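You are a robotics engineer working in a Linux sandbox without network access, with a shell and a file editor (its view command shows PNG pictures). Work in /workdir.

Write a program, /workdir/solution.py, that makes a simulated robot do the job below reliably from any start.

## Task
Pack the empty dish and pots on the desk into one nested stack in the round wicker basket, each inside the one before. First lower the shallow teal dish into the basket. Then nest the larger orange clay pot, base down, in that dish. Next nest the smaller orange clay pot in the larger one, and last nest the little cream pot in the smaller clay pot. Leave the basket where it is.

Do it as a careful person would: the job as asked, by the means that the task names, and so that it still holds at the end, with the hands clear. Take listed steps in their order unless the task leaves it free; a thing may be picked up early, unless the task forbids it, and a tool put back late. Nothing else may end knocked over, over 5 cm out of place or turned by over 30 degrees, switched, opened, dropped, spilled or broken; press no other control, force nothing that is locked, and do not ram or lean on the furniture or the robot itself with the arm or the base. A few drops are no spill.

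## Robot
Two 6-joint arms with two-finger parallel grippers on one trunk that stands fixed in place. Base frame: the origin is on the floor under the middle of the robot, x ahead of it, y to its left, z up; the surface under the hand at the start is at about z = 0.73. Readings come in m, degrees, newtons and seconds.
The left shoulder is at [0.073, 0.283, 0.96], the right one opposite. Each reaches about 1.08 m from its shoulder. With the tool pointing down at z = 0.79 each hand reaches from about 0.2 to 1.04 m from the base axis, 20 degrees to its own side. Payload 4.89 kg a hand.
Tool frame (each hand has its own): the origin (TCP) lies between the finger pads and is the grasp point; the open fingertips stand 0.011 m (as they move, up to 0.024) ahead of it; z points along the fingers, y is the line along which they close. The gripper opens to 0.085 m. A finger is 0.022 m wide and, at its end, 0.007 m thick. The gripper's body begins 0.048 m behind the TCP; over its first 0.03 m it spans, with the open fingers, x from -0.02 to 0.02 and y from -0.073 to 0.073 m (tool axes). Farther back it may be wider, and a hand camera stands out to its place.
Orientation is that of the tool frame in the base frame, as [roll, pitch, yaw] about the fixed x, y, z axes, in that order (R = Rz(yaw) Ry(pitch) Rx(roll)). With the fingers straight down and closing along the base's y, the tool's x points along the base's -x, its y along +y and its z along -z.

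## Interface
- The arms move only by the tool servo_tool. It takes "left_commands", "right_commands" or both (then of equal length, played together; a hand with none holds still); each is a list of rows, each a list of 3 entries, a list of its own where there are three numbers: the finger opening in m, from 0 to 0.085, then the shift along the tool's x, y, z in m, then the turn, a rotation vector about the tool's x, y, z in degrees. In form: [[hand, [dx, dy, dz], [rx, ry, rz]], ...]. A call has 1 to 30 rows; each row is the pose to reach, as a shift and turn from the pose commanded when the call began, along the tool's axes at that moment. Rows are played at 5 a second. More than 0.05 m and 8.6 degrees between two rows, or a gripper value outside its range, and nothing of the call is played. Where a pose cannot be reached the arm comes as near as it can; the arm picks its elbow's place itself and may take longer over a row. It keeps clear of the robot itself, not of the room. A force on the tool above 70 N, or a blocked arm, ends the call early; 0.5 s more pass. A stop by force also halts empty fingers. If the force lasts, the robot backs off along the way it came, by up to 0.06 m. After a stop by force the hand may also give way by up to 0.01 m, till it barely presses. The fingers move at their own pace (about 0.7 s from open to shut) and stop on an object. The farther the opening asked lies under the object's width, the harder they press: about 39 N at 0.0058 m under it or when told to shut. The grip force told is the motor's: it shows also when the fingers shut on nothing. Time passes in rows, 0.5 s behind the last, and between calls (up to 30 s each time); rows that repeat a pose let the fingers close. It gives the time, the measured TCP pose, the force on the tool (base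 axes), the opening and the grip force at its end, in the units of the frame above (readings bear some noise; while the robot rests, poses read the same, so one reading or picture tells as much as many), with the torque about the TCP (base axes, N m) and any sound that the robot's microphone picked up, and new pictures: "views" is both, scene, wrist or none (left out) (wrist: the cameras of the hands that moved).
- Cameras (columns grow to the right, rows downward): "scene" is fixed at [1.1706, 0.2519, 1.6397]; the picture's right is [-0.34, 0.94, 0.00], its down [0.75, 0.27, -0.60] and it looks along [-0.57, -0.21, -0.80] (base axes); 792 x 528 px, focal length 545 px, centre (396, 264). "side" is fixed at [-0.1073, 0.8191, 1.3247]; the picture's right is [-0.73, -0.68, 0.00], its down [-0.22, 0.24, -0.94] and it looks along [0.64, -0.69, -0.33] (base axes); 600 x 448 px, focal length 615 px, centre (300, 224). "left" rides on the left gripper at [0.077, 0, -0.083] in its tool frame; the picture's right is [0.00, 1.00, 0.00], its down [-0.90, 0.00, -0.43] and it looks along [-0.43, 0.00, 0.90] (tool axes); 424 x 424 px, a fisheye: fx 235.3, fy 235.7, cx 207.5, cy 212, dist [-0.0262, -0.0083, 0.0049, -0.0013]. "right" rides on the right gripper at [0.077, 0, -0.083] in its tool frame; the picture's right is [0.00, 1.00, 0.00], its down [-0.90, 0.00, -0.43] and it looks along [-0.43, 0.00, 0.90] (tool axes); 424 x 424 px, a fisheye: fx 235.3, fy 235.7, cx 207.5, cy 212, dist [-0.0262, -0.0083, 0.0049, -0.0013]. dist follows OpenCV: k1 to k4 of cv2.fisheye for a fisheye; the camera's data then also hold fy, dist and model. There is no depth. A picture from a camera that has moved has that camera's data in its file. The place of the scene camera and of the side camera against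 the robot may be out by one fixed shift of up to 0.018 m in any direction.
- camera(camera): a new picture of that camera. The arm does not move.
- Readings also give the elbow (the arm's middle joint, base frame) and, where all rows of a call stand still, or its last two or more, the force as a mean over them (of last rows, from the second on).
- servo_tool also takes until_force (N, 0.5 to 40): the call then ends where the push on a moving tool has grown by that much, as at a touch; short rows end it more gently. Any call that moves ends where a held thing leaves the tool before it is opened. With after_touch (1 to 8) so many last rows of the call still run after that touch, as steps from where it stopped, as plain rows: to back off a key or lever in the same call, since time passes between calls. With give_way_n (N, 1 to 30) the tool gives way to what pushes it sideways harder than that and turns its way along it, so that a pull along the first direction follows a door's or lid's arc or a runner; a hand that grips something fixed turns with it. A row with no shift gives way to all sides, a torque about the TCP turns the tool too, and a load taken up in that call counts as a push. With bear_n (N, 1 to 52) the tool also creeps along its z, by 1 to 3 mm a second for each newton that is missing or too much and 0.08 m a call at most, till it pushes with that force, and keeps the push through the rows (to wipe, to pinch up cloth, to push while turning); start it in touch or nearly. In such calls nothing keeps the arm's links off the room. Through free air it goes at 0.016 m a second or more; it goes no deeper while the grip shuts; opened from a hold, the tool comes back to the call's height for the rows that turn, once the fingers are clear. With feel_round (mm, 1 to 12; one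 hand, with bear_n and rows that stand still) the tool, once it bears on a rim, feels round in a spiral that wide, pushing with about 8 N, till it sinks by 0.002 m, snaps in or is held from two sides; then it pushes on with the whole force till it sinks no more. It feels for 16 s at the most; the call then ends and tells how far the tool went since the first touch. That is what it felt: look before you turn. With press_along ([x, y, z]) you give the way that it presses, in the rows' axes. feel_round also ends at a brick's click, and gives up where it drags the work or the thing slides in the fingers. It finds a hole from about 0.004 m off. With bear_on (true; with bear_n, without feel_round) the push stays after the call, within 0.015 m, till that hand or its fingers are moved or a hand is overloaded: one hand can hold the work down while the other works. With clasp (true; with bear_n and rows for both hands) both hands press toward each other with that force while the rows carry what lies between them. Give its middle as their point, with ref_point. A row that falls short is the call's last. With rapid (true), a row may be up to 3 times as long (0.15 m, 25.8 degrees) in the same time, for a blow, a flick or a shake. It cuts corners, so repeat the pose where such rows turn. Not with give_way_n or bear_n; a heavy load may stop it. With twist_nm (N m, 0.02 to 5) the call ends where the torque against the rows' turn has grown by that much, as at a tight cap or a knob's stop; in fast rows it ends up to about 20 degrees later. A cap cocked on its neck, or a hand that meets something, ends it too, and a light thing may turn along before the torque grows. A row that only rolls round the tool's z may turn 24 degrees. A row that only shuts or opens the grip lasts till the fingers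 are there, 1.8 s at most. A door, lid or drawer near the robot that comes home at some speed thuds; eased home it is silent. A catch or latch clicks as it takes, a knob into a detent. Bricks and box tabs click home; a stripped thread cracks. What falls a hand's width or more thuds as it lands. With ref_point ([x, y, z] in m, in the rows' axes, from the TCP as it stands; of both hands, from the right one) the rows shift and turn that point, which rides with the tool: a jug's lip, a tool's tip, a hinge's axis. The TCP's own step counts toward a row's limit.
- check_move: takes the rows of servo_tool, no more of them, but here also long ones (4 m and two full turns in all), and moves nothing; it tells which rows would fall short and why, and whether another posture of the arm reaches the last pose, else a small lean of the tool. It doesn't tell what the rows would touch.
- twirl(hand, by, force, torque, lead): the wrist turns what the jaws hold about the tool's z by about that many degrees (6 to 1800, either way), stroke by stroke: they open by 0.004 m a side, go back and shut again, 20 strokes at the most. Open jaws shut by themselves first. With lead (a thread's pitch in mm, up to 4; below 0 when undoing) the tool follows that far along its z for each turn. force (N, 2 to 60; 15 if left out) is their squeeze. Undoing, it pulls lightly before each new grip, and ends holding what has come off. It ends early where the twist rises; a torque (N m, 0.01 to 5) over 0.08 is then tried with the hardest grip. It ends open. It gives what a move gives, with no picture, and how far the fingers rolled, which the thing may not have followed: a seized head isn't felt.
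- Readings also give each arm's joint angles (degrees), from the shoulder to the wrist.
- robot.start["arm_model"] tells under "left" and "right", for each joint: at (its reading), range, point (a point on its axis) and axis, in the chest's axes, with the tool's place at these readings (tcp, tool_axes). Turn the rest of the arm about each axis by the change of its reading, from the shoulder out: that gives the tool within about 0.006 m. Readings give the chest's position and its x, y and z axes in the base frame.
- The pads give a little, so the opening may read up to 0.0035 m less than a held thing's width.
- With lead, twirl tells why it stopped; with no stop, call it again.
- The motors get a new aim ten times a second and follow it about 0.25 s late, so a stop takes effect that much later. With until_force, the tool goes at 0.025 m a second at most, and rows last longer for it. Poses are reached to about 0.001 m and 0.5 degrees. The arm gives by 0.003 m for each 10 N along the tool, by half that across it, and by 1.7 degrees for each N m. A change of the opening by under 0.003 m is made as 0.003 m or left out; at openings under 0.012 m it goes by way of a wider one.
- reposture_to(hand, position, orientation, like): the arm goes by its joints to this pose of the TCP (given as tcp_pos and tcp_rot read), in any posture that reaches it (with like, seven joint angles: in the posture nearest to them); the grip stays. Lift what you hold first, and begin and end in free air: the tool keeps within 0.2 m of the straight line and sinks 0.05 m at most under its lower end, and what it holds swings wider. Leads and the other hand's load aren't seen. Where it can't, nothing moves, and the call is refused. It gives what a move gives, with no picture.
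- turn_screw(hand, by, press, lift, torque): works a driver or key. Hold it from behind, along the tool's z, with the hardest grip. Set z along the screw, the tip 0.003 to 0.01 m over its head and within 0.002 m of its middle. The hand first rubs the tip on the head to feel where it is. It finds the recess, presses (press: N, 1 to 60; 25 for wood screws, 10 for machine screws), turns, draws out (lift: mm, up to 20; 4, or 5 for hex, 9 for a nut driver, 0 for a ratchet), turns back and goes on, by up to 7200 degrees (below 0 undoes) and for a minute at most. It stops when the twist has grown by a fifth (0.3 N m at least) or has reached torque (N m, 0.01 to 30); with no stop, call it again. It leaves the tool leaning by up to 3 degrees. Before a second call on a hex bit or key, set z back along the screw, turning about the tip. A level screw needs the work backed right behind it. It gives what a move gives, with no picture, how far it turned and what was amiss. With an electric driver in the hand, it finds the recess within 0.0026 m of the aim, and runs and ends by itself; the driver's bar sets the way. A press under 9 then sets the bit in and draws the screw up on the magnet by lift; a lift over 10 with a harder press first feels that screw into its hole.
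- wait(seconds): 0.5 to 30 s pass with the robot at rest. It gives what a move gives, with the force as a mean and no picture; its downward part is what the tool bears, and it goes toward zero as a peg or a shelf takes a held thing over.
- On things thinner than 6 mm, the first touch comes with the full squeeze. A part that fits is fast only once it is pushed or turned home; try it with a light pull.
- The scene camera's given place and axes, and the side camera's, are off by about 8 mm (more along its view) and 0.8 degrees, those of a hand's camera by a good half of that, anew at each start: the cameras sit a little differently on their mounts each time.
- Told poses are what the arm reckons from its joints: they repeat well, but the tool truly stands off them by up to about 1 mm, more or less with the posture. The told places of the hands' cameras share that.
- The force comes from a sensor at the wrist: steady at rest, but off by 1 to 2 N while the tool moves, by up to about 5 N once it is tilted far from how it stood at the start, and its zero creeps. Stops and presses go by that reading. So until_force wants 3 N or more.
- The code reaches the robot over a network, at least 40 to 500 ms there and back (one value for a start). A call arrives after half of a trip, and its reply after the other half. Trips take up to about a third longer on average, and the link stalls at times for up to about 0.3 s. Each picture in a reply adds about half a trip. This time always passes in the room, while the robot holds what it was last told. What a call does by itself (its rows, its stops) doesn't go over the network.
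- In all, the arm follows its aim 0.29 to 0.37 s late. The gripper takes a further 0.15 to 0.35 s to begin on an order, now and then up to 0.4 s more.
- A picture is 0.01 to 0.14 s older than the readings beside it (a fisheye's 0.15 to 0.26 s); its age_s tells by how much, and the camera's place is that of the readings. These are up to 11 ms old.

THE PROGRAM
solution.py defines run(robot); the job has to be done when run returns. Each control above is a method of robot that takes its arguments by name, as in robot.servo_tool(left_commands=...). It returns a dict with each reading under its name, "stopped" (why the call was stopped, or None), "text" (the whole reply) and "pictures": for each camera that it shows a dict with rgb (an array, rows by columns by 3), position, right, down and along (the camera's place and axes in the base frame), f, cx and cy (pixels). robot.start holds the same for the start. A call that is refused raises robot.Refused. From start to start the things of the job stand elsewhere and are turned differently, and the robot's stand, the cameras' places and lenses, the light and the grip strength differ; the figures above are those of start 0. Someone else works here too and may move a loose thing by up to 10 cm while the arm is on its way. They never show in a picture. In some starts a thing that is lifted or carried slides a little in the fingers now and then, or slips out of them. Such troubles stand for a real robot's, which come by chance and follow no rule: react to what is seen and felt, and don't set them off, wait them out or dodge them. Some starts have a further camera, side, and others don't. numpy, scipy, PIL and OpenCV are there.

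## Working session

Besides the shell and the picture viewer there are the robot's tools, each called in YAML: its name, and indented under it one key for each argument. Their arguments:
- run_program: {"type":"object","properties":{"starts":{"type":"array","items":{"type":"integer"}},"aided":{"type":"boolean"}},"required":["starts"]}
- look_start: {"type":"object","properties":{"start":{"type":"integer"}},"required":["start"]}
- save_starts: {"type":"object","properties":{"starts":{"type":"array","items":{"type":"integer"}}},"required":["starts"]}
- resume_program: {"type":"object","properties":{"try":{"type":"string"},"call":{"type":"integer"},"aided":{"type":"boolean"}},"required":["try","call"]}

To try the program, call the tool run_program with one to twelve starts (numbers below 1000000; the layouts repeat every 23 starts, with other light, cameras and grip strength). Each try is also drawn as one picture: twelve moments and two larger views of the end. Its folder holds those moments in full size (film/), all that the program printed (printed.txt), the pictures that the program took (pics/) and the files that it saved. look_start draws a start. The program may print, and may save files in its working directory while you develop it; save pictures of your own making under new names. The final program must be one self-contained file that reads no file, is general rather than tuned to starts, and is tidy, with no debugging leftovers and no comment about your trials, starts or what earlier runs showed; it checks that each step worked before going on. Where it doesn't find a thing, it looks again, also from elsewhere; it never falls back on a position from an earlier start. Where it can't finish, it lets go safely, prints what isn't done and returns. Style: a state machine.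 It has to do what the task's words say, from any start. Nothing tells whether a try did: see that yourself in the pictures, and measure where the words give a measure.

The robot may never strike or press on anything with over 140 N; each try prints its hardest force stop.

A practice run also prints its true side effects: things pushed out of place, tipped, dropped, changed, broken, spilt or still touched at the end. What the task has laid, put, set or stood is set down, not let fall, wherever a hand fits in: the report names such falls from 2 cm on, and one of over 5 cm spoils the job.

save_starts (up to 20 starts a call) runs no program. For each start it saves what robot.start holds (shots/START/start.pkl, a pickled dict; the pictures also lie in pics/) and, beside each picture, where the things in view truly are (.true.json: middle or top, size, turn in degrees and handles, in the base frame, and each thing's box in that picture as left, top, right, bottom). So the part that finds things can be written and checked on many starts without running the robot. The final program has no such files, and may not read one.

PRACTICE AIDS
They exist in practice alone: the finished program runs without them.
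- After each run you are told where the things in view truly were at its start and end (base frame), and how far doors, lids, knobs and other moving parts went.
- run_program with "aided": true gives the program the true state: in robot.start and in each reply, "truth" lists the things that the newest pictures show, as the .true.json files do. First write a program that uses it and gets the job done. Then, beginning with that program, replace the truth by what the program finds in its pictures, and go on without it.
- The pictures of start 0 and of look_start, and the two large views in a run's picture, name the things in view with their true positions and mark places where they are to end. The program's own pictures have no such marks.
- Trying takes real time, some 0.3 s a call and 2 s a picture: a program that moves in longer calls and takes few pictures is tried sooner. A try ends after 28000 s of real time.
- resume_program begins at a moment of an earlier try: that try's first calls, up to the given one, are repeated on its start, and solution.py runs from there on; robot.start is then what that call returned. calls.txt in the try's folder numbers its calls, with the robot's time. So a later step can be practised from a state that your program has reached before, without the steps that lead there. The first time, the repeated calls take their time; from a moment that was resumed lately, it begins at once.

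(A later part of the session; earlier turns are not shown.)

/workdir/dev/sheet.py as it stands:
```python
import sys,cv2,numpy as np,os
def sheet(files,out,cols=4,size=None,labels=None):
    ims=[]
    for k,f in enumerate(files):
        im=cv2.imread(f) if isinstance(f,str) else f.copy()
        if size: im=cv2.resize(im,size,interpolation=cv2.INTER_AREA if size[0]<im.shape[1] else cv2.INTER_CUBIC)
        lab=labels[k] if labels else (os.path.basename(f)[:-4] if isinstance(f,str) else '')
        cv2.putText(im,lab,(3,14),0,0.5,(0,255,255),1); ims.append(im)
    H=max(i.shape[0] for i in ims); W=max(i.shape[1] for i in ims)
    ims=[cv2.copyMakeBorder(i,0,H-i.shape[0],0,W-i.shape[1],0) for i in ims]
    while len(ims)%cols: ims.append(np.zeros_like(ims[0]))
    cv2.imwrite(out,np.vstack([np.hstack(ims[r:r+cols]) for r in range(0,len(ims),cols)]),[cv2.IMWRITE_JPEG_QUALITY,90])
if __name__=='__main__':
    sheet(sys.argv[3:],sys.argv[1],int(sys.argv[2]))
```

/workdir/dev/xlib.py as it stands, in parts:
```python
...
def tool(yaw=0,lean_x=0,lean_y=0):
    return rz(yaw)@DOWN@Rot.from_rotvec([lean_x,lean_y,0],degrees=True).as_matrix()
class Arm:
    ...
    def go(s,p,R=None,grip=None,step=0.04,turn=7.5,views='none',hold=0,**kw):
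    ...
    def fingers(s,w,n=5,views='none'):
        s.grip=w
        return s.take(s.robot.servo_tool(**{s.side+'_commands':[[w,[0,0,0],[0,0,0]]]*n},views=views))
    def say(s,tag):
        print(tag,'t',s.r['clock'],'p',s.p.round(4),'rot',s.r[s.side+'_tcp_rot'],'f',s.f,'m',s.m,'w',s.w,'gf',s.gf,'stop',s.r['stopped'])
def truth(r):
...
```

View /workdir/dev/out/s.jpg

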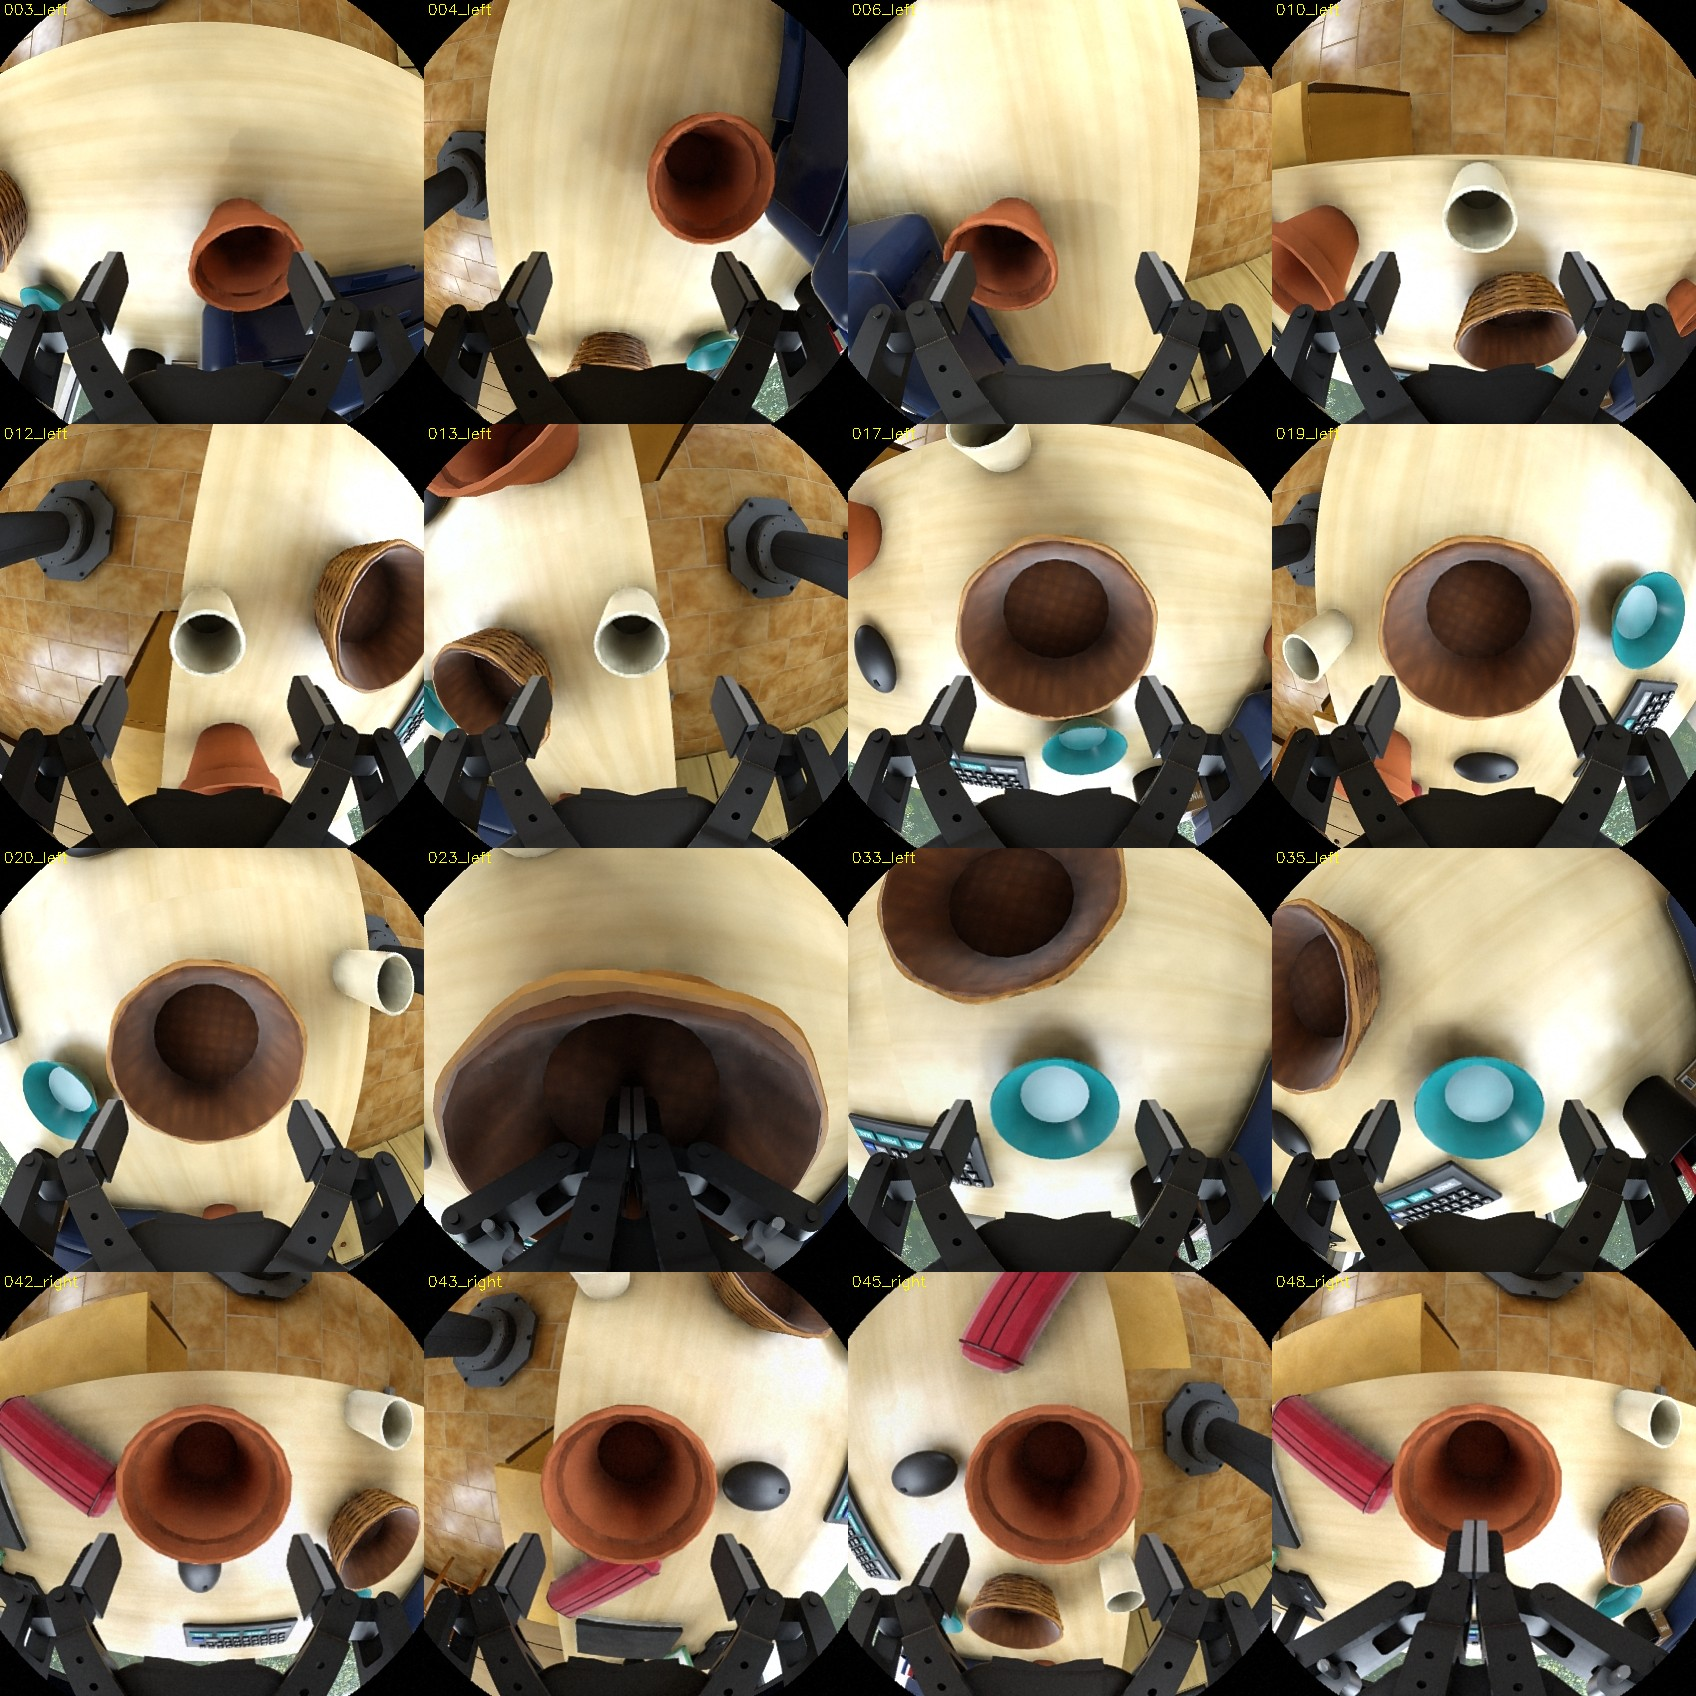

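```bash
cd /workdir; cat > dev/cam.py <<'EOF'
import numpy as np, cv2, json
class Cam:
    def __init__(s,d):
        s.rgb=d['rgb']; s.pos=np.array(d['position'],float)
        A=np.array([d['right'],d['down'],d['along']],float).T
        u,_,vt=np.linalg.svd(A); s.R=u@vt
        s.fx=d['f']; s.fy=d.get('fy',d['f']); s.cx=d['cx']; s.cy=d['cy']; s.k=d.get('dist') if d.get('model')=='fisheye' else None
    def project(s,P):
        c=(np.asarray(P,float)-s.pos)@s.R
        if s.k is None:
            z=np.maximum(c[...,2],1e-6); x,y=c[...,0]/z,c[...,1]/z
        else:
            r=np.hypot(c[...,0],c[...,1])+1e-12; t=np.arctan2(r,c[...,2]); t2=t*t; k=s.k
            td=t*(1+t2*(k[0]+t2*(k[1]+t2*(k[2]+t2*k[3])))); x,y=c[...,0]*td/r,c[...,1]*td/r
        return np.stack([s.fx*x+s.cx,s.fy*y+s.cy],-1)
def load(path):
    d=json.load(open(path+'.json')); d['rgb']=cv2.imread(path+'.png')[...,::-1].copy(); return d
def ortho(cam,c,z,half,res):
    g=np.arange(-half,half+1e-9,res); X,Y=np.meshgrid(g,g,indexing='ij')
    uv=cam.project(np.stack([X+c[0],Y+c[1],np.full_like(X,z)],-1)).astype(np.float32)
    return cv2.remap(cam.rgb,uv[...,0],uv[...,1],cv2.INTER_CUBIC)
EOF
cat > dev/t1.py <<'EOF'
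import sys; sys.path.insert(0,'dev')
from cam import *; from sheet import sheet
P='runs/003_start0/pics/'
ims=[];labs=[]
for f,c,z in [('017_left',(0.775,0.009),0.801),('019_left',(0.775,0.009),0.801),('020_left',(0.775,0.009),0.801),('019_left',(0.775,0.009),0.735),
              ('042_right',(0.674,-0.217),0.833),('043_right',(0.674,-0.217),0.833),('043_right',(0.674,-0.217),0.815),('043_right',(0.674,-0.217),0.738),
              ('033_left',(0.95,0.045),0.766),('033_left',(0.95,0.045),0.734),('010_left',(0.617,-0.037),0.80),('004_left',(0.806,0.344),0.812)]:
    cam=Cam(load(P+f)); im=ortho(cam,c,z,0.08,0.0004)[...,::-1].copy()
    for r in range(10,80,10): 
        for a in np.arange(0,360,6): 
            im[int(round(200+r/0.4*np.cos(np.radians(a)))),int(round(200+r/0.4*np.sin(np.radians(a))))]=(0,255,0) if r!=50 else (255,255,255)
    cv2.drawMarker(im,(200,200),(0,255,0)); ims.append(im); labs.append(f'{f} z{z}')
sheet(ims,'dev/out/s.jpg',4,labels=labs)
EOF
python3 dev/t1.py
```

```text
(no output)
```

View /workdir/dev/out/s.jpg

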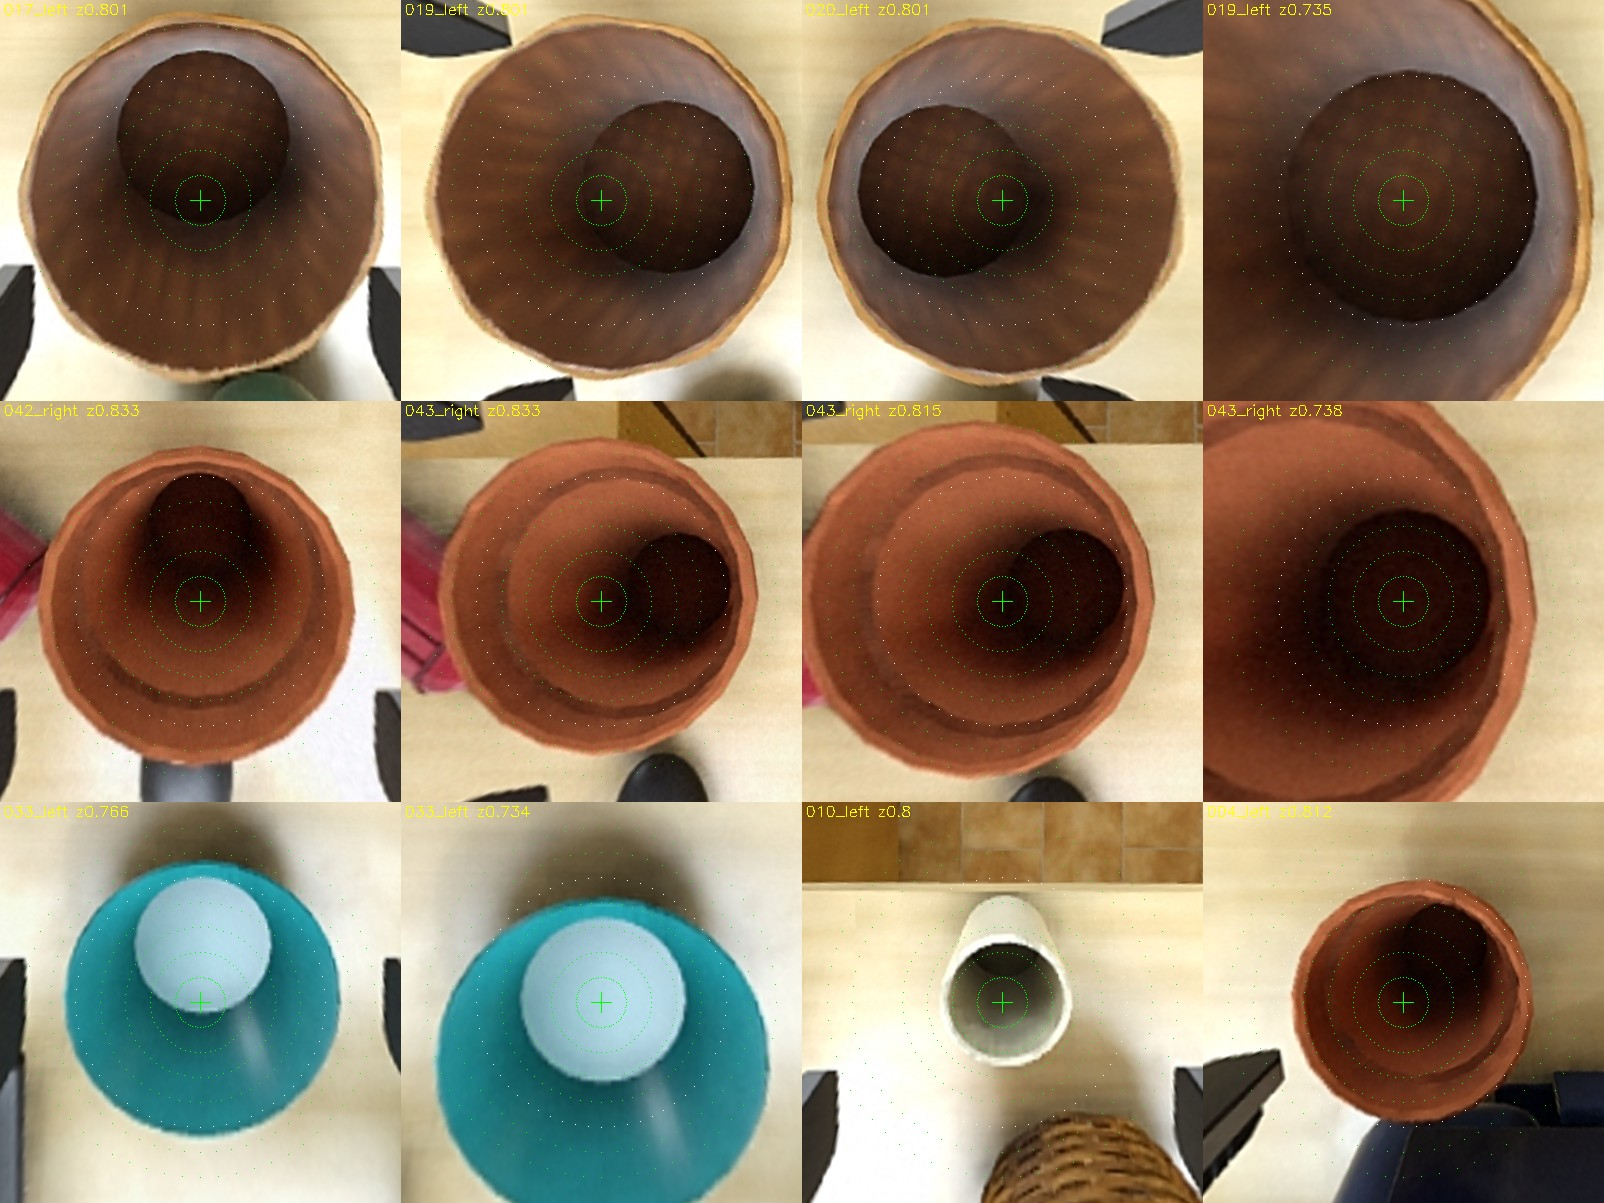

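```bash
cd /workdir; cat >> dev/xlib.py <<'EOF'
Z=np.array([0,0,1.])
def tip(w): return 0.011+np.sqrt(0.0575**2-(0.037-(0.0854-w)/2)**2)-0.044
def hd(deg): return np.array([np.cos(np.radians(deg)),np.sin(np.radians(deg)),0])
def leaned(yaw,head,lean):
    # tool points down and toward heading `head`
    ax=np.cross(-Z,hd(head)); return Rot.from_rotvec(ax*lean,degrees=True).as_matrix()@tool(yaw)
def show(robot,n=None,cam='scene'):
    T=truth(robot.camera(camera=cam))
    for k,t in T.items():
        if n is None or k in n: print('   ',k,t['centre'],'tilt',t['tilt'],t['foot_top_z'],t['size'])
    return T
EOF
cat > dev/x2.py <<'EOF'
def run(robot):
    L=Arm(robot,'left'); Rr=Arm(robot,'right')
    T=truth(robot.start)
    # spread grip on the small pot
    for lean in (0,25):
        c=np.array(T['small']['centre']); R=leaned(0,0,lean)
        L.go([c[0],c[1],0.90],R,grip=0.045)
        T=show(robot); c=np.array(T['small']['centre']); L.go([c[0],c[1],0.86],R,views='wrist')
        p=np.array([c[0],c[1],0.812-(0.013 if lean==0 else 0.009)])-R[:,2]*tip(0.07)
        L.go(p,step=0.008,until_force=4); L.say('in')
        L.fingers(0.085,7,views='both'); L.say('spread')
        L.go(L.p+[0,0,0.04],step=0.008,hold=3,views='both'); L.say('lifted'); print(L.r['left_mean force']); show(robot,['small'],'side')
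        L.go(L.p+[0,-0.05,0.0],hold=0); L.go(L.p+[0,0.05,0.0],hold=3);L.say('shaken'); show(robot,['small'],'side')
        L.go(L.p+[0,0,-0.045],step=0.005,until_force=3); L.say('down')
        L.fingers(0.045,5); L.go(L.p+[0,0,0.06]); T=show(robot,['small'])
    L.go([0.7,0.3,0.95],tool(0))
    # dish
    c=np.array(T['dish']['centre']); head=-25
    R=leaned(head+90,head,30)
    rim=np.array([c[0],c[1],0.766])-hd(head)*0.054
    L.go(rim+[0,0,0.18],R,grip=0.025); T=show(robot); c=np.array(T['dish']['centre']); rim=np.array([c[0],c[1],0.766])-hd(head)*0.054
    p=rim+R[:,2]*(0.018-0.0245)
    L.go(p-R[:,2]*0.04,views='wrist'); L.go(p,step=0.008,until_force=4); L.say('at dish')
    L.fingers(0,6,views='both'); L.say('pinched')
    L.go(L.p+[0,0,0.05],step=0.01,hold=3,views='both'); L.say('lifted'); print(L.r['left_mean force']); show(robot,['dish'])
    L.go(L.p+[0,0,0.07]); 
    b=np.array(T['basket']['centre']); R=leaned(head+90,head,12)
    rim=np.array([b[0],b[1],0.89])-hd(head)*0.050
    off=R[:,2]*(0.018-0.0245)
    L.go(rim+off,R,views='both'); show(robot,['dish','basket'])
    rim[2]=0.785; L.go(rim+off,step=0.005,until_force=3,views='both'); L.say('down'); show(robot,['dish','basket'])
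    L.fingers(0.013,5,views='both'); L.say('open'); show(robot,['dish','basket'])
    L.go(L.p-R[:,2]*0.05,step=0.008,views='wrist'); show(robot,['dish','basket'])
    L.go(L.p+[0,0,0.1]); L.go([0.6,0.35,1.05],tool(0))
    # large
    c=np.array(T['large']['centre']); head=25; R=leaned(head-90,head,0)
    Rr.go([c[0],c[1],0.93],R,grip=0.03); T=show(robot); c=np.array(T['large']['centre'])
    rim=np.array([c[0],c[1],0.833])-hd(head)*0.058; off=R[:,2]*(0.015-0.0245)
    Rr.go(rim+off+[0,0,0.04],views='wrist'); Rr.go(rim+off,step=0.008,until_force=4); Rr.say('at large')
    Rr.fingers(0,6,views='both'); Rr.say('pinched');  show(robot,['large'])
    Rr.go(Rr.p+[0,0,0.04],step=0.008,hold=3,views='both'); Rr.say('lifted'); print(Rr.r['right_mean force']); show(robot,['large'])
    Rr.go(Rr.p+[0,0,0.06]); b=np.array(T['dish']['centre'] if 'dish' in T else T['basket']['centre'])
    rim=np.array([b[0],b[1],0.93])-hd(head)*0.058
    Rr.go(rim+off,views='both'); show(robot)
    rim[2]=0.83; Rr.go(rim+off,step=0.005,until_force=4,views='both'); Rr.say('down'); show(robot)
    Rr.fingers(0.02,5); Rr.go(Rr.p+[0,0,0.06],step=0.01,views='both'); show(robot)
EOF
cat dev/xlib.py dev/x2.py > solution.py
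```

```text
(no output)
```

run_program:
  starts: [3]
  aided: true

```text
start 3: the program ran to its end; ended at 106 s after 63 calls; force stops 0; side effects: bead dish was dropped, not set down; picture: runs/004_start3/film.png
truly, at the start (base frame, m): sorting dish middle [0.866, 0.177, 0.748], turned 85.0 degrees; wicker pot middle [0.756, 0.0, 0.766], turned -71.0 degrees; clay flower pot middle [0.663, -0.196, 0.781], turned -63.0 degrees; clay flower pot middle [0.743, 0.372, 0.771], turned 107.0 degrees; brush pot middle [0.616, 0.099, 0.765], turned 106.0 degrees; printer copy key middle [0.907, 0.374, 0.922], slid to -0.0 (shut 0.0, open 0.002); printer power key middle [0.907, 0.41, 0.922], slid to -0.0 (shut 0.0, open 0.002); printer scan key middle [0.907, 0.338, 0.922], slid to -0.0 (shut 0.0, open 0.002)
truly, at the end (base frame, m): sorting dish middle [0.727, 0.008, 0.753], turned 86.0 degrees; wicker pot middle [0.729, 0.008, 0.766], turned -74.0 degrees; clay flower pot middle [0.729, 0.009, 0.801], turned -54.0 degrees; clay flower pot middle [0.738, 0.378, 0.771], turned 113.0 degrees; brush pot middle [0.616, 0.099, 0.765], turned 106.0 degrees; computer mouse middle [0.829, -0.224, 0.747], turned -86.0 degrees; printer scan key middle [0.907, 0.338, 0.922], slid to -0.0 (shut 0.0, open 0.002); printer copy key middle [0.907, 0.374, 0.922], slid to -0.0 (shut 0.0, open 0.002); printer power key middle [0.907, 0.41, 0.922], slid to -0.0 (shut 0.0, open 0.002); keyboard space key middle [1.023, -0.072, 0.746], slid to -0.0 (shut 0.0, open 0.002); keyboard save key middle [1.023, -0.124, 0.746], slid to -0.0 (shut 0.0, open 0.002); pencil case middle [0.66, -0.39, 0.759]; keyboard z key middle [1.049, -0.063, 0.746], slid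 to -0.0 (shut 0.0, open 0.002); ink hatch middle [0.996, 0.365, 0.936], turned to -0.0 degrees (shut 0.0, open 95.0); keyboard x key middle [1.049, -0.082, 0.746], slid to -0.0 (shut 0.0, open 0.002); printer output flap middle [0.886, 0.535, 0.814], turned to 0.0 degrees (shut 0.0, open 90.0)
truly, parts that move: printer copy key slides from 0 (shut) to 2 (open) mm: -0 at the start, -0 to -0 on the way, -0 at the end; printer power key slides from 0 (shut) to 2 (open) mm: -0 at the start, -0 to -0 on the way, -0 at the end; printer scan key slides from 0 (shut) to 2 (open) mm: -0 at the start, -0 to -0 on the way, -0 at the end; printer output flap turns from 0 (shut) to 90 (open) degrees: 0 at the start, 0 to 0 on the way, 0 at the end; ink hatch turns from 0 (shut) to 95 (open) degrees: -0 at the start, -0 to -0 on the way, -0 at the end; paper cassette slides from 0 (shut) to 280 (open) mm: 0 at the start, 0 to 0 on the way, 0 at the end; scanner lid turns from 0 (shut) to 80 (open) degrees: -0 at the start, -0 to -0 on the way, -0 at the end; keyboard space key slides from 0 (shut) to 2 (open) mm: -0 at the start, -0 to -0 on the way, -0 at the end
]
    dish [0.737, 0.008, 0.813] tilt 20 [0.77, 0.856] [0.11, 0.11, 0.036]
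    basket [0.739, 0.006, 0.814] tilt 1 [0.777, 0.852] [0.14, 0.133, 0.071]
    dish [0.735, 0.007, 0.753] tilt 0 [0.735, 0.771] [0.11, 0.11, 0.036]
    basket [0.735, 0.007, 0.766] tilt 0 [0.73, 0.801] [0.14, 0.133, 0.071]
    large [0.663, -0.196, 0.781] tilt 0 [0.73, 0.833] [0.121, 0.121, 0.103]
    small [0.738, 0.378, 0.771] tilt 0 [0.73, 0.812] [0.096, 0.096, 0.082]
    cream [0.616, 0.099, 0.765] tilt 0 [0.73, 0.8] [0.052, 0.049, 0.07]
at large t 85.8 p [ 0.61   -0.2197  0.8422] rot [-179.9, -0.1, 115.1] f [ 0.3 -0.2  0.3] m [0.03 0.03 0.  ] w 0.03 gf 0.0 stop None
pinched t 88.2 p [ 0.6103 -0.22    0.8429] rot [179.3, 0.0, 115.2] f [1.4 0.4 2. ] m [ 0.21 -0.4   0.01] w 0.0096 gf 38.7 stop None
    large [0.658, -0.193, 0.782] tilt 0 [0.73, 0.833] [0.121, 0.121, 0.103]
lifted t 91.4 p [ 0.6107 -0.2197  0.8822] rot [-179.7, 0.0, 115.1] f [ 0.   0.2 -3. ] m [-0.08  0.14 -0.03] w 0.0091 gf 38.2 stop None
[-0.13, -0.08, -3.18]
    large [0.656, -0.194, 0.818] tilt 4 [0.762, 0.873] [0.121, 0.121, 0.103]
    dish [0.735, 0.007, 0.753] tilt 0 [0.735, 0.771] [0.11, 0.11, 0.036]
    basket [0.735, 0.007, 0.766] tilt 0 [0.73, 0.801] [0.14, 0.133, 0.071]
    large [0.726, 0.009, 0.873] tilt 4 [0.817, 0.929] [0.121, 0.121, 0.103]
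    small [0.738, 0.378, 0.771] tilt 0 [0.73, 0.812] [0.096, 0.096, 0.082]
    cream [0.616, 0.099, 0.765] tilt 0 [0.73, 0.8] [0.052, 0.049, 0.07]
down t 100.1 p [ 0.6831 -0.018   0.8661] rot [179.7, 0.0, 115.0] f [ 0.7 -0.3 -2.1] m [ 0.02  0.13 -0.02] w 0.0084 gf 38.9 stop stopped in row 17 (right hand): the force on the tool changed by as much as was asked; the commanded pose now lies on the row's line, as far along as the tool got
    dish [0.727, 0.008, 0.753] tilt 0 [0.735, 0.771] [0.11, 0.11, 0.036]
    basket [0.729, 0.008, 0.766] tilt 0 [0.73, 0.801] [0.14, 0.133, 0.071]
    large [0.728, 0.009, 0.802] tilt 3 [0.747, 0.856] [0.121, 0.121, 0.103]
    small [0.738, 0.378, 0.771] tilt 0 [0.73, 0.812] [0.096, 0.096, 0.082]
    cream [0.616, 0.099, 0.765] tilt 0 [0.73, 0.8] [0.052, 0.049, 0.07]
    dish [0.727, 0.008, 0.753] tilt 0 [0.735, 0.771] [0.11, 0.11, 0.036]
    basket [0.729, 0.008, 0.766] tilt 0 [0.73, 0.801] [0.14, 0.133, 0.071]
    large [0.729, 0.009, 0.801] tilt 4 [0.746, 0.856] [0.121, 0.121, 0.103]
    small [0.738, 0.378, 0.771] tilt 0 [0.73, 0.812] [0.096, 0.096, 0.082]
    cream [0.616, 0.099, 0.765] tilt 0 [0.73, 0.8] [0.052, 0.049, 0.07]
```

```bash
cd /workdir; cut -c1-230 runs/004_start3/printed.txt | grep -v "^    \(cream\|large\)" | head -64; python3 - <<'EOF'
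import sys,glob,cv2; sys.path.insert(0,'dev')
from sheet import sheet
fs=sorted(f for f in glob.glob('runs/004_start3/pics/*.png') if ('left' in f or 'right' in f) and '000_' not in f)
sheet(fs,'dev/out/s.jpg',5,size=(340,340))
EOF
```

```text
    dish [0.866, 0.177, 0.748] tilt 0 [0.73, 0.766] [0.11, 0.11, 0.036]
    basket [0.756, 0.0, 0.766] tilt 0 [0.73, 0.801] [0.14, 0.133, 0.071]
    small [0.743, 0.372, 0.771] tilt 0 [0.73, 0.812] [0.096, 0.096, 0.082]
in t 6.3 p [0.7434 0.372  0.8153] rot [-180.0, 0.0, 180.0] f [-0.8  0.3  1. ] m [-0.05 -0.11  0.01] w 0.0451 gf 0.1 stop None
spread t 9.1 p [0.7436 0.3725 0.8161] rot [179.9, 0.0, 180.0] f [1.5 0.1 2. ] m [0.17 0.01 0.01] w 0.0871 gf 0.1 stop None
lifted t 12.0 p [0.7433 0.3721 0.8555] rot [-180.0, 0.0, 180.0] f [ 0.2  0.  -3.1] m [0.   0.04 0.01] w 0.0869 gf 0.0 stop None
[-0.07, -0.03, -2.72]
    small [0.747, 0.373, 0.81] tilt 1 [0.768, 0.851] [0.096, 0.096, 0.082]
shaken t 15.5 p [0.7436 0.3718 0.8554] rot [-180.0, 0.0, 180.0] f [ 0.2 -0.6 -3.1] m [0.08 0.02 0.01] w 0.0869 gf 0.1 stop None
    small [0.747, 0.373, 0.809] tilt 1 [0.768, 0.851] [0.096, 0.096, 0.082]
down t 18.9 p [0.7437 0.3729 0.8162] rot [-180.0, 0.0, 180.0] f [-0.4 -0.5 -1.7] m [0.08 0.01 0.02] w 0.0869 gf 0.0 stop stopped in row 10 (left hand): the force on the tool changed by as much as was asked; the commanded pose now 
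    small [0.748, 0.378, 0.771] tilt 0 [0.73, 0.812] [0.096, 0.096, 0.082]
    dish [0.866, 0.177, 0.748] tilt 0 [0.73, 0.766] [0.11, 0.11, 0.036]
    basket [0.756, 0.0, 0.766] tilt 0 [0.73, 0.801] [0.14, 0.133, 0.071]
    small [0.748, 0.378, 0.771] tilt 0 [0.73, 0.812] [0.096, 0.096, 0.082]
in t 28.8 p [0.7409 0.3779 0.8179] rot [-179.8, 25.0, 180.0] f [-0.6  0.   1.1] m [ 0.01 -0.02  0.04] w 0.0451 gf 0.1 stop None
spread t 32.0 p [0.741  0.378  0.8182] rot [-179.8, 24.9, -180.0] f [-1.6 -0.2  2.1] m [ 0.02 -0.07  0.02] w 0.0876 gf 0.0 stop None
lifted t 34.8 p [0.7414 0.3782 0.8574] rot [-179.8, 25.0, 180.0] f [-1.3  0.9 -1.6] m [-0.12 -0.15 -0.04] w 0.0864 gf 0.0 stop None
[-1.28, 0.46, -1.39]
    small [0.738, 0.378, 0.808] tilt 0 [0.766, 0.849] [0.096, 0.096, 0.082]
shaken t 38.4 p [0.7414 0.3779 0.8577] rot [-180.0, 24.9, -180.0] f [-1.3 -0.4 -1.2] m [ 0.06 -0.14  0.03] w 0.0864 gf 0.0 stop None
    small [0.738, 0.378, 0.808] tilt 0 [0.767, 0.849] [0.096, 0.096, 0.082]
down t 41.5 p [0.7411 0.3782 0.8204] rot [-180.0, 24.9, -180.0] f [-1.3  0.  -0.5] m [ 0.01 -0.09  0.01] w 0.0864 gf 0.2 stop stopped in row 10 (left hand): the force on the tool changed by as much as was asked; the commanded pose
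    small [0.738, 0.378, 0.771] tilt 0 [0.73, 0.812] [0.096, 0.096, 0.082]
    dish [0.866, 0.177, 0.748] tilt 0 [0.73, 0.766] [0.11, 0.11, 0.036]
    basket [0.756, 0.0, 0.766] tilt 0 [0.73, 0.801] [0.14, 0.133, 0.071]
    small [0.738, 0.378, 0.771] tilt 0 [0.73, 0.812] [0.096, 0.096, 0.082]
at dish t 54.5 p [0.8148 0.2011 0.7716] rot [-150.1, -0.3, -114.8] f [-2.5 -0.5  1. ] m [ 0.11 -0.24  0.15] w 0.0247 gf 0.2 stop None
pinched t 57.1 p [0.8149 0.2011 0.7721] rot [-150.0, -0.4, -114.8] f [-0.6 -0.3  3.4] m [ 0.   -0.16  0.12] w 0.0043 gf 35.8 stop None
lifted t 59.9 p [0.8145 0.2011 0.8214] rot [-150.2, -0.3, -114.8] f [-1.7 -0.6 -0.9] m [ 0.16 -0.1   0.11] w 0.0043 gf 36.0 stop None
[-1.88, -0.46, -0.89]
    dish [0.865, 0.177, 0.797] tilt 0 [0.779, 0.816] [0.11, 0.11, 0.036]
    dish [0.75, 0.002, 0.855] tilt 18 [0.816, 0.895] [0.11, 0.11, 0.036]
    basket [0.756, 0.0, 0.766] tilt 0 [0.73, 0.801] [0.14, 0.133, 0.071]
down t 69.0 p [0.7097 0.0217 0.8069] rot [-167.9, 0.1, -115.0] f [-0.3 -0.3  1.1] m [0.05 0.   0.02] w 0.0043 gf 35.8 stop stopped in row 20 (left hand): the force on the tool changed by as much as was asked; the commanded pose no
    dish [0.751, 0.002, 0.767] tilt 18 [0.727, 0.806] [0.11, 0.11, 0.036]
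    basket [0.752, 0.001, 0.766] tilt 0 [0.73, 0.801] [0.14, 0.133, 0.071]
open t 71.6 p [0.7096 0.0219 0.8074] rot [-168.1, 0.0, -115.0] f [-0.7  0.2  1.7] m [ 0.08 -0.01  0.04] w 0.0127 gf 0.1 stop None
    dish [0.747, 0.005, 0.765] tilt 19 [0.722, 0.808] [0.11, 0.11, 0.036]
    basket [0.748, 0.002, 0.767] tilt 1 [0.729, 0.804] [0.14, 0.133, 0.071]
    dish [0.737, 0.008, 0.813] tilt 20 [0.77, 0.856] [0.11, 0.11, 0.036]
    basket [0.739, 0.006, 0.814] tilt 1 [0.777, 0.852] [0.14, 0.133, 0.071]
    dish [0.735, 0.007, 0.753] tilt 0 [0.735, 0.771] [0.11, 0.11, 0.036]
    basket [0.735, 0.007, 0.766] tilt 0 [0.73, 0.801] [0.14, 0.133, 0.071]
    small [0.738, 0.378, 0.771] tilt 0 [0.73, 0.812] [0.096, 0.096, 0.082]
at large t 85.8 p [ 0.61   -0.2197  0.8422] rot [-179.9, -0.1, 115.1] f [ 0.3 -0.2  0.3] m [0.03 0.03 0.  ] w 0.03 gf 0.0 stop None
pinched t 88.2 p [ 0.6103 -0.22    0.8429] rot [179.3, 0.0, 115.2] f [1.4 0.4 2. ] m [ 0.21 -0.4   0.01] w 0.0096 gf 38.7 stop None
lifted t 91.4 p [ 0.6107 -0.2197  0.8822] rot [-179.7, 0.0, 115.1] f [ 0.   0.2 -3. ] m [-0.08  0.14 -0.03] w 0.0091 gf 38.2 stop None
[-0.13, -0.08, -3.18]
    dish [0.735, 0.007, 0.753] tilt 0 [0.735, 0.771] [0.11, 0.11, 0.036]
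    basket [0.735, 0.007, 0.766] tilt 0 [0.73, 0.801] [0.14, 0.133, 0.071]
    small [0.738, 0.378, 0.771] tilt 0 [0.73, 0.812] [0.096, 0.096, 0.082]
down t 100.1 p [ 0.6831 -0.018   0.8661] rot [179.7, 0.0, 115.0] f [ 0.7 -0.3 -2.1] m [ 0.02  0.13 -0.02] w 0.0084 gf 38.9 stop stopped in row 17 (right hand): the force on the tool changed by as much as was asked; the commanded p
    dish [0.727, 0.008, 0.753] tilt 0 [0.735, 0.771] [0.11, 0.11, 0.036]
    basket [0.729, 0.008, 0.766] tilt 0 [0.73, 0.801] [0.14, 0.133, 0.071]
    small [0.738, 0.378, 0.771] tilt 0 [0.73, 0.812] [0.096, 0.096, 0.082]
    dish [0.727, 0.008, 0.753] tilt 0 [0.735, 0.771] [0.11, 0.11, 0.036]
    basket [0.729, 0.008, 0.766] tilt 0 [0.73, 0.801] [0.14, 0.133, 0.071]
    small [0.738, 0.378, 0.771] tilt 0 [0.73, 0.812] [0.096, 0.096, 0.082]
```

View /workdir/dev/out/s.jpg

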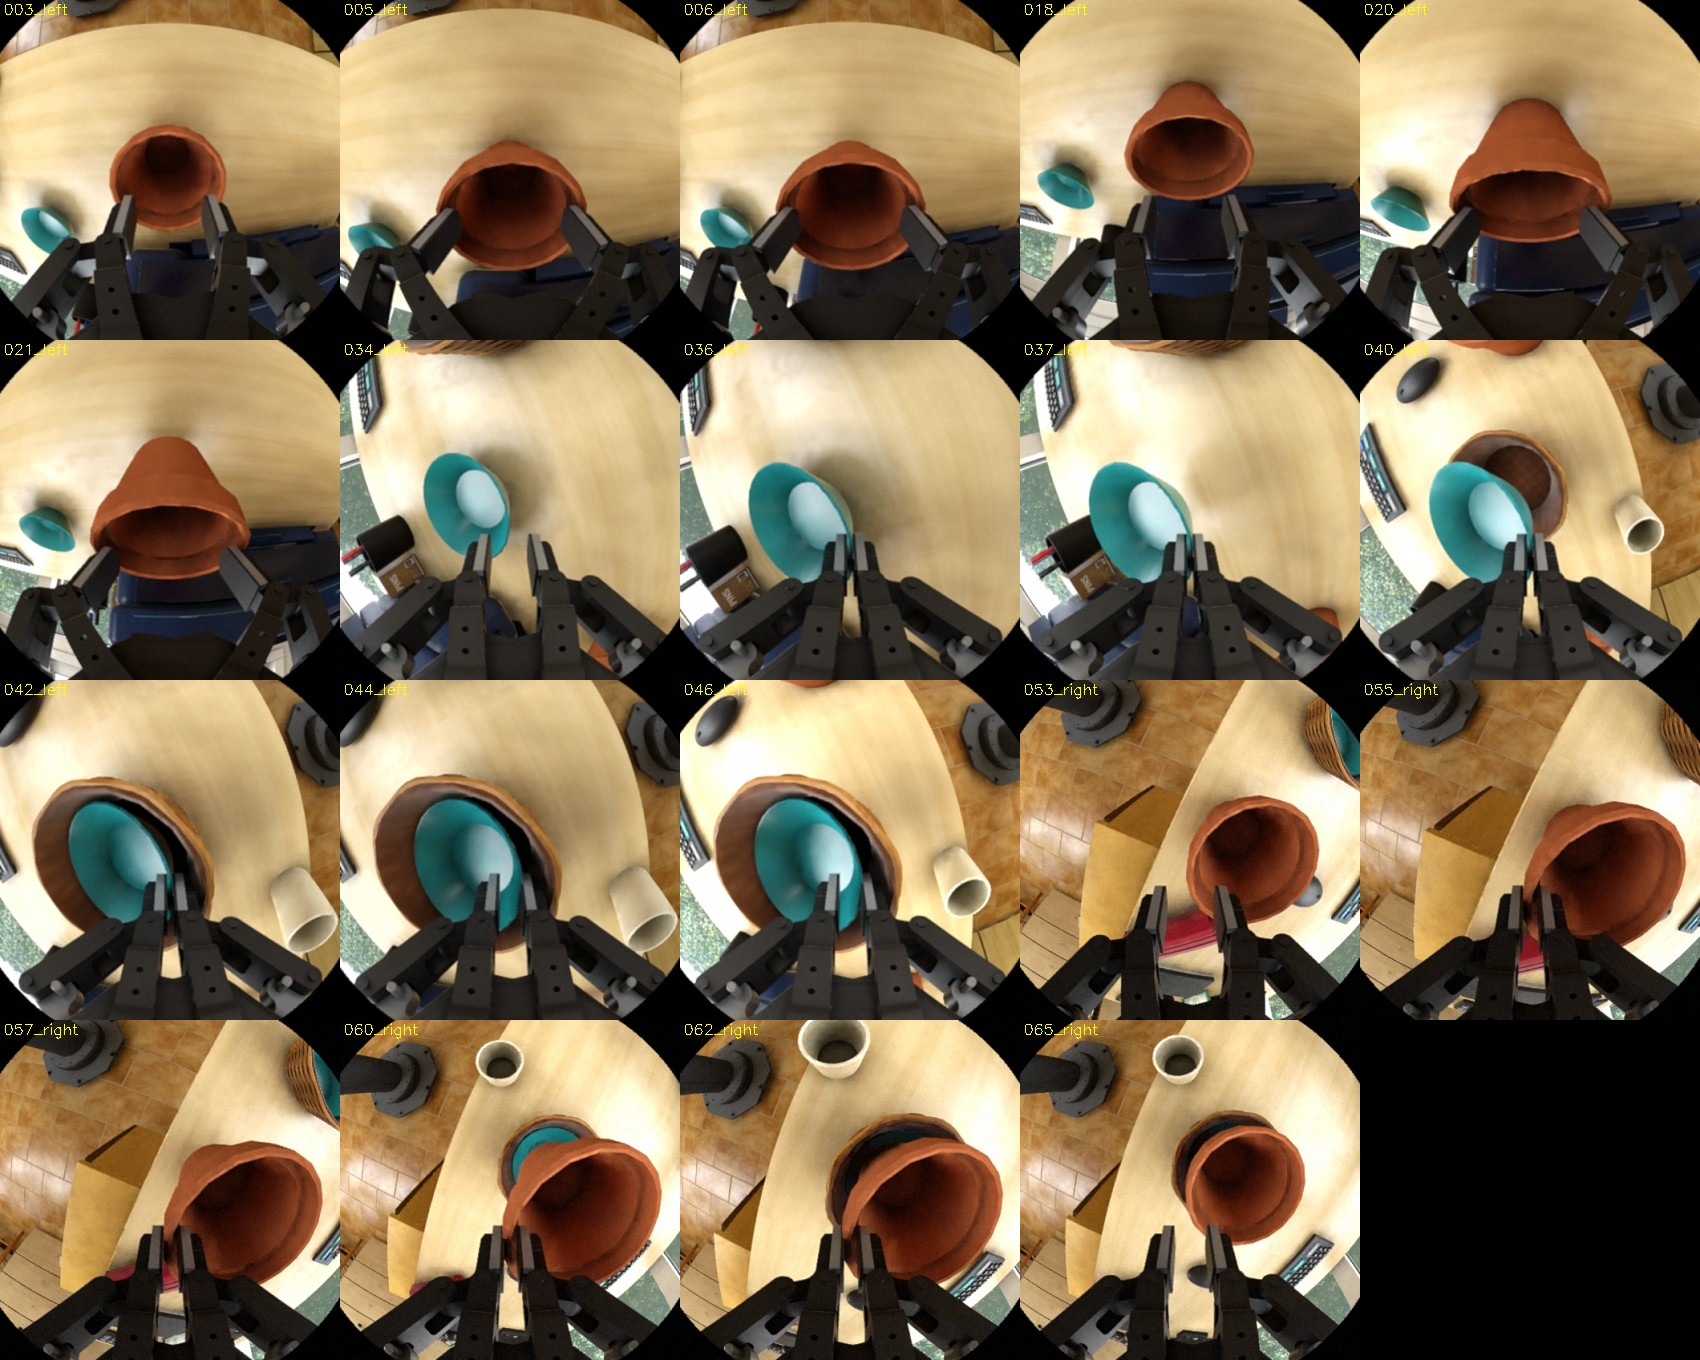

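```bash
cd /workdir; cat > dev/x3.py <<'EOF'
def tr(robot):
    return truth(robot.check_move(left_commands=[[0.08,[0,0,0],[0,0,0]]]))
def run(robot):
    L=Arm(robot,'left'); Rr=Arm(robot,'right')
    T=truth(robot.start)
    # spread grip on the dish
    for lean,depth,w in ((0,0.012,0.085),(0,0.018,0.085),(0,0.025,0.085),(20,0.018,0.085)):
        c=np.array(T['dish']['centre']); R=leaned(0,0,lean)
        L.go([c[0],c[1],0.82],R,grip=0.04)
        T=tr(robot); c=np.array(T['dish']['centre'])
        p=np.array([c[0],c[1],0.766-depth])-R[:,2]*0.016
        L.go(p,step=0.008,until_force=4); L.say('in %s %s'%(lean,depth))
        L.fingers(w,7); L.say('spread'); print(tr(robot)['dish'])
        L.go(L.p+[0,0,0.015],step=0.005,hold=3,views='wrist'); L.say('lifted'); print(tr(robot)['dish'])
        L.go(L.p+[0,0,-0.015],step=0.005)
        L.fingers(0.04,5); L.go(L.p+[0,0,0.06]); T=tr(robot)
    # inner profile of the basket
    L.go([0.75,0.1,0.9],tool(0),grip=0.0)
    def push(a,n,h,d,dist,top):
        c=np.array(tr(robot)[n]['centre']); 
        a.go([c[0],c[1],0.73+h+0.024]); a.go(np.array([c[0],c[1],0.73+h+0.024])+np.array(d)*dist,step=0.01)
        t=tr(robot)[n]; c2=np.array(t['centre']); gap=(a.p-c2)@np.array(d)
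        print(n,'h',h,'dir',d,'tcp-centre',round(gap,4),'moved',(c2-c).round(3),'tilt',t['tilt'],'yaw',t['yaw'])
        a.go([c2[0],c2[1],a.p[2]])
    c=T['basket']['centre']; L.go([c[0],c[1],0.86])
    for k,h in enumerate((0.066,0.066,0.055,0.055,0.04,0.04,0.025,0.025,0.012,0.012)):
        push(L,'basket',h,[(-1)**k,0,0],0.06,0.801)
    for k,h in enumerate((0.066,0.066,0.055,0.055,0.045,0.045,0.035,0.035,0.025,0.025)):
        push(L,'basket',h,[0,(-1)**k,0],0.064,0.801)
    L.go(L.p+[0,0,0.15]); 
    c=T['small']['centre']; L.go([c[0],c[1],0.9])
    for k,h in enumerate((0.078,0.078,0.07,0.07,0.06,0.06)):
        push(L,'small',h,[(-1)**k,0,0],0.036,0.812)
    L.go(L.p+[0,0,0.15]); 
    c=T['large']['centre']; Rr.go([c[0],c[1],0.9],grip=0.0)
    for k,h in enumerate((0.099,0.099,0.09,0.09,0.08,0.08,0.065,0.065)):
        push(Rr,'large',h,[(-1)**k,0,0],0.048,0.812)
    Rr.go(Rr.p+[0,0,0.1])
EOF
cat dev/xlib.py dev/x3.py > solution.py
```

```text
(no output)
```

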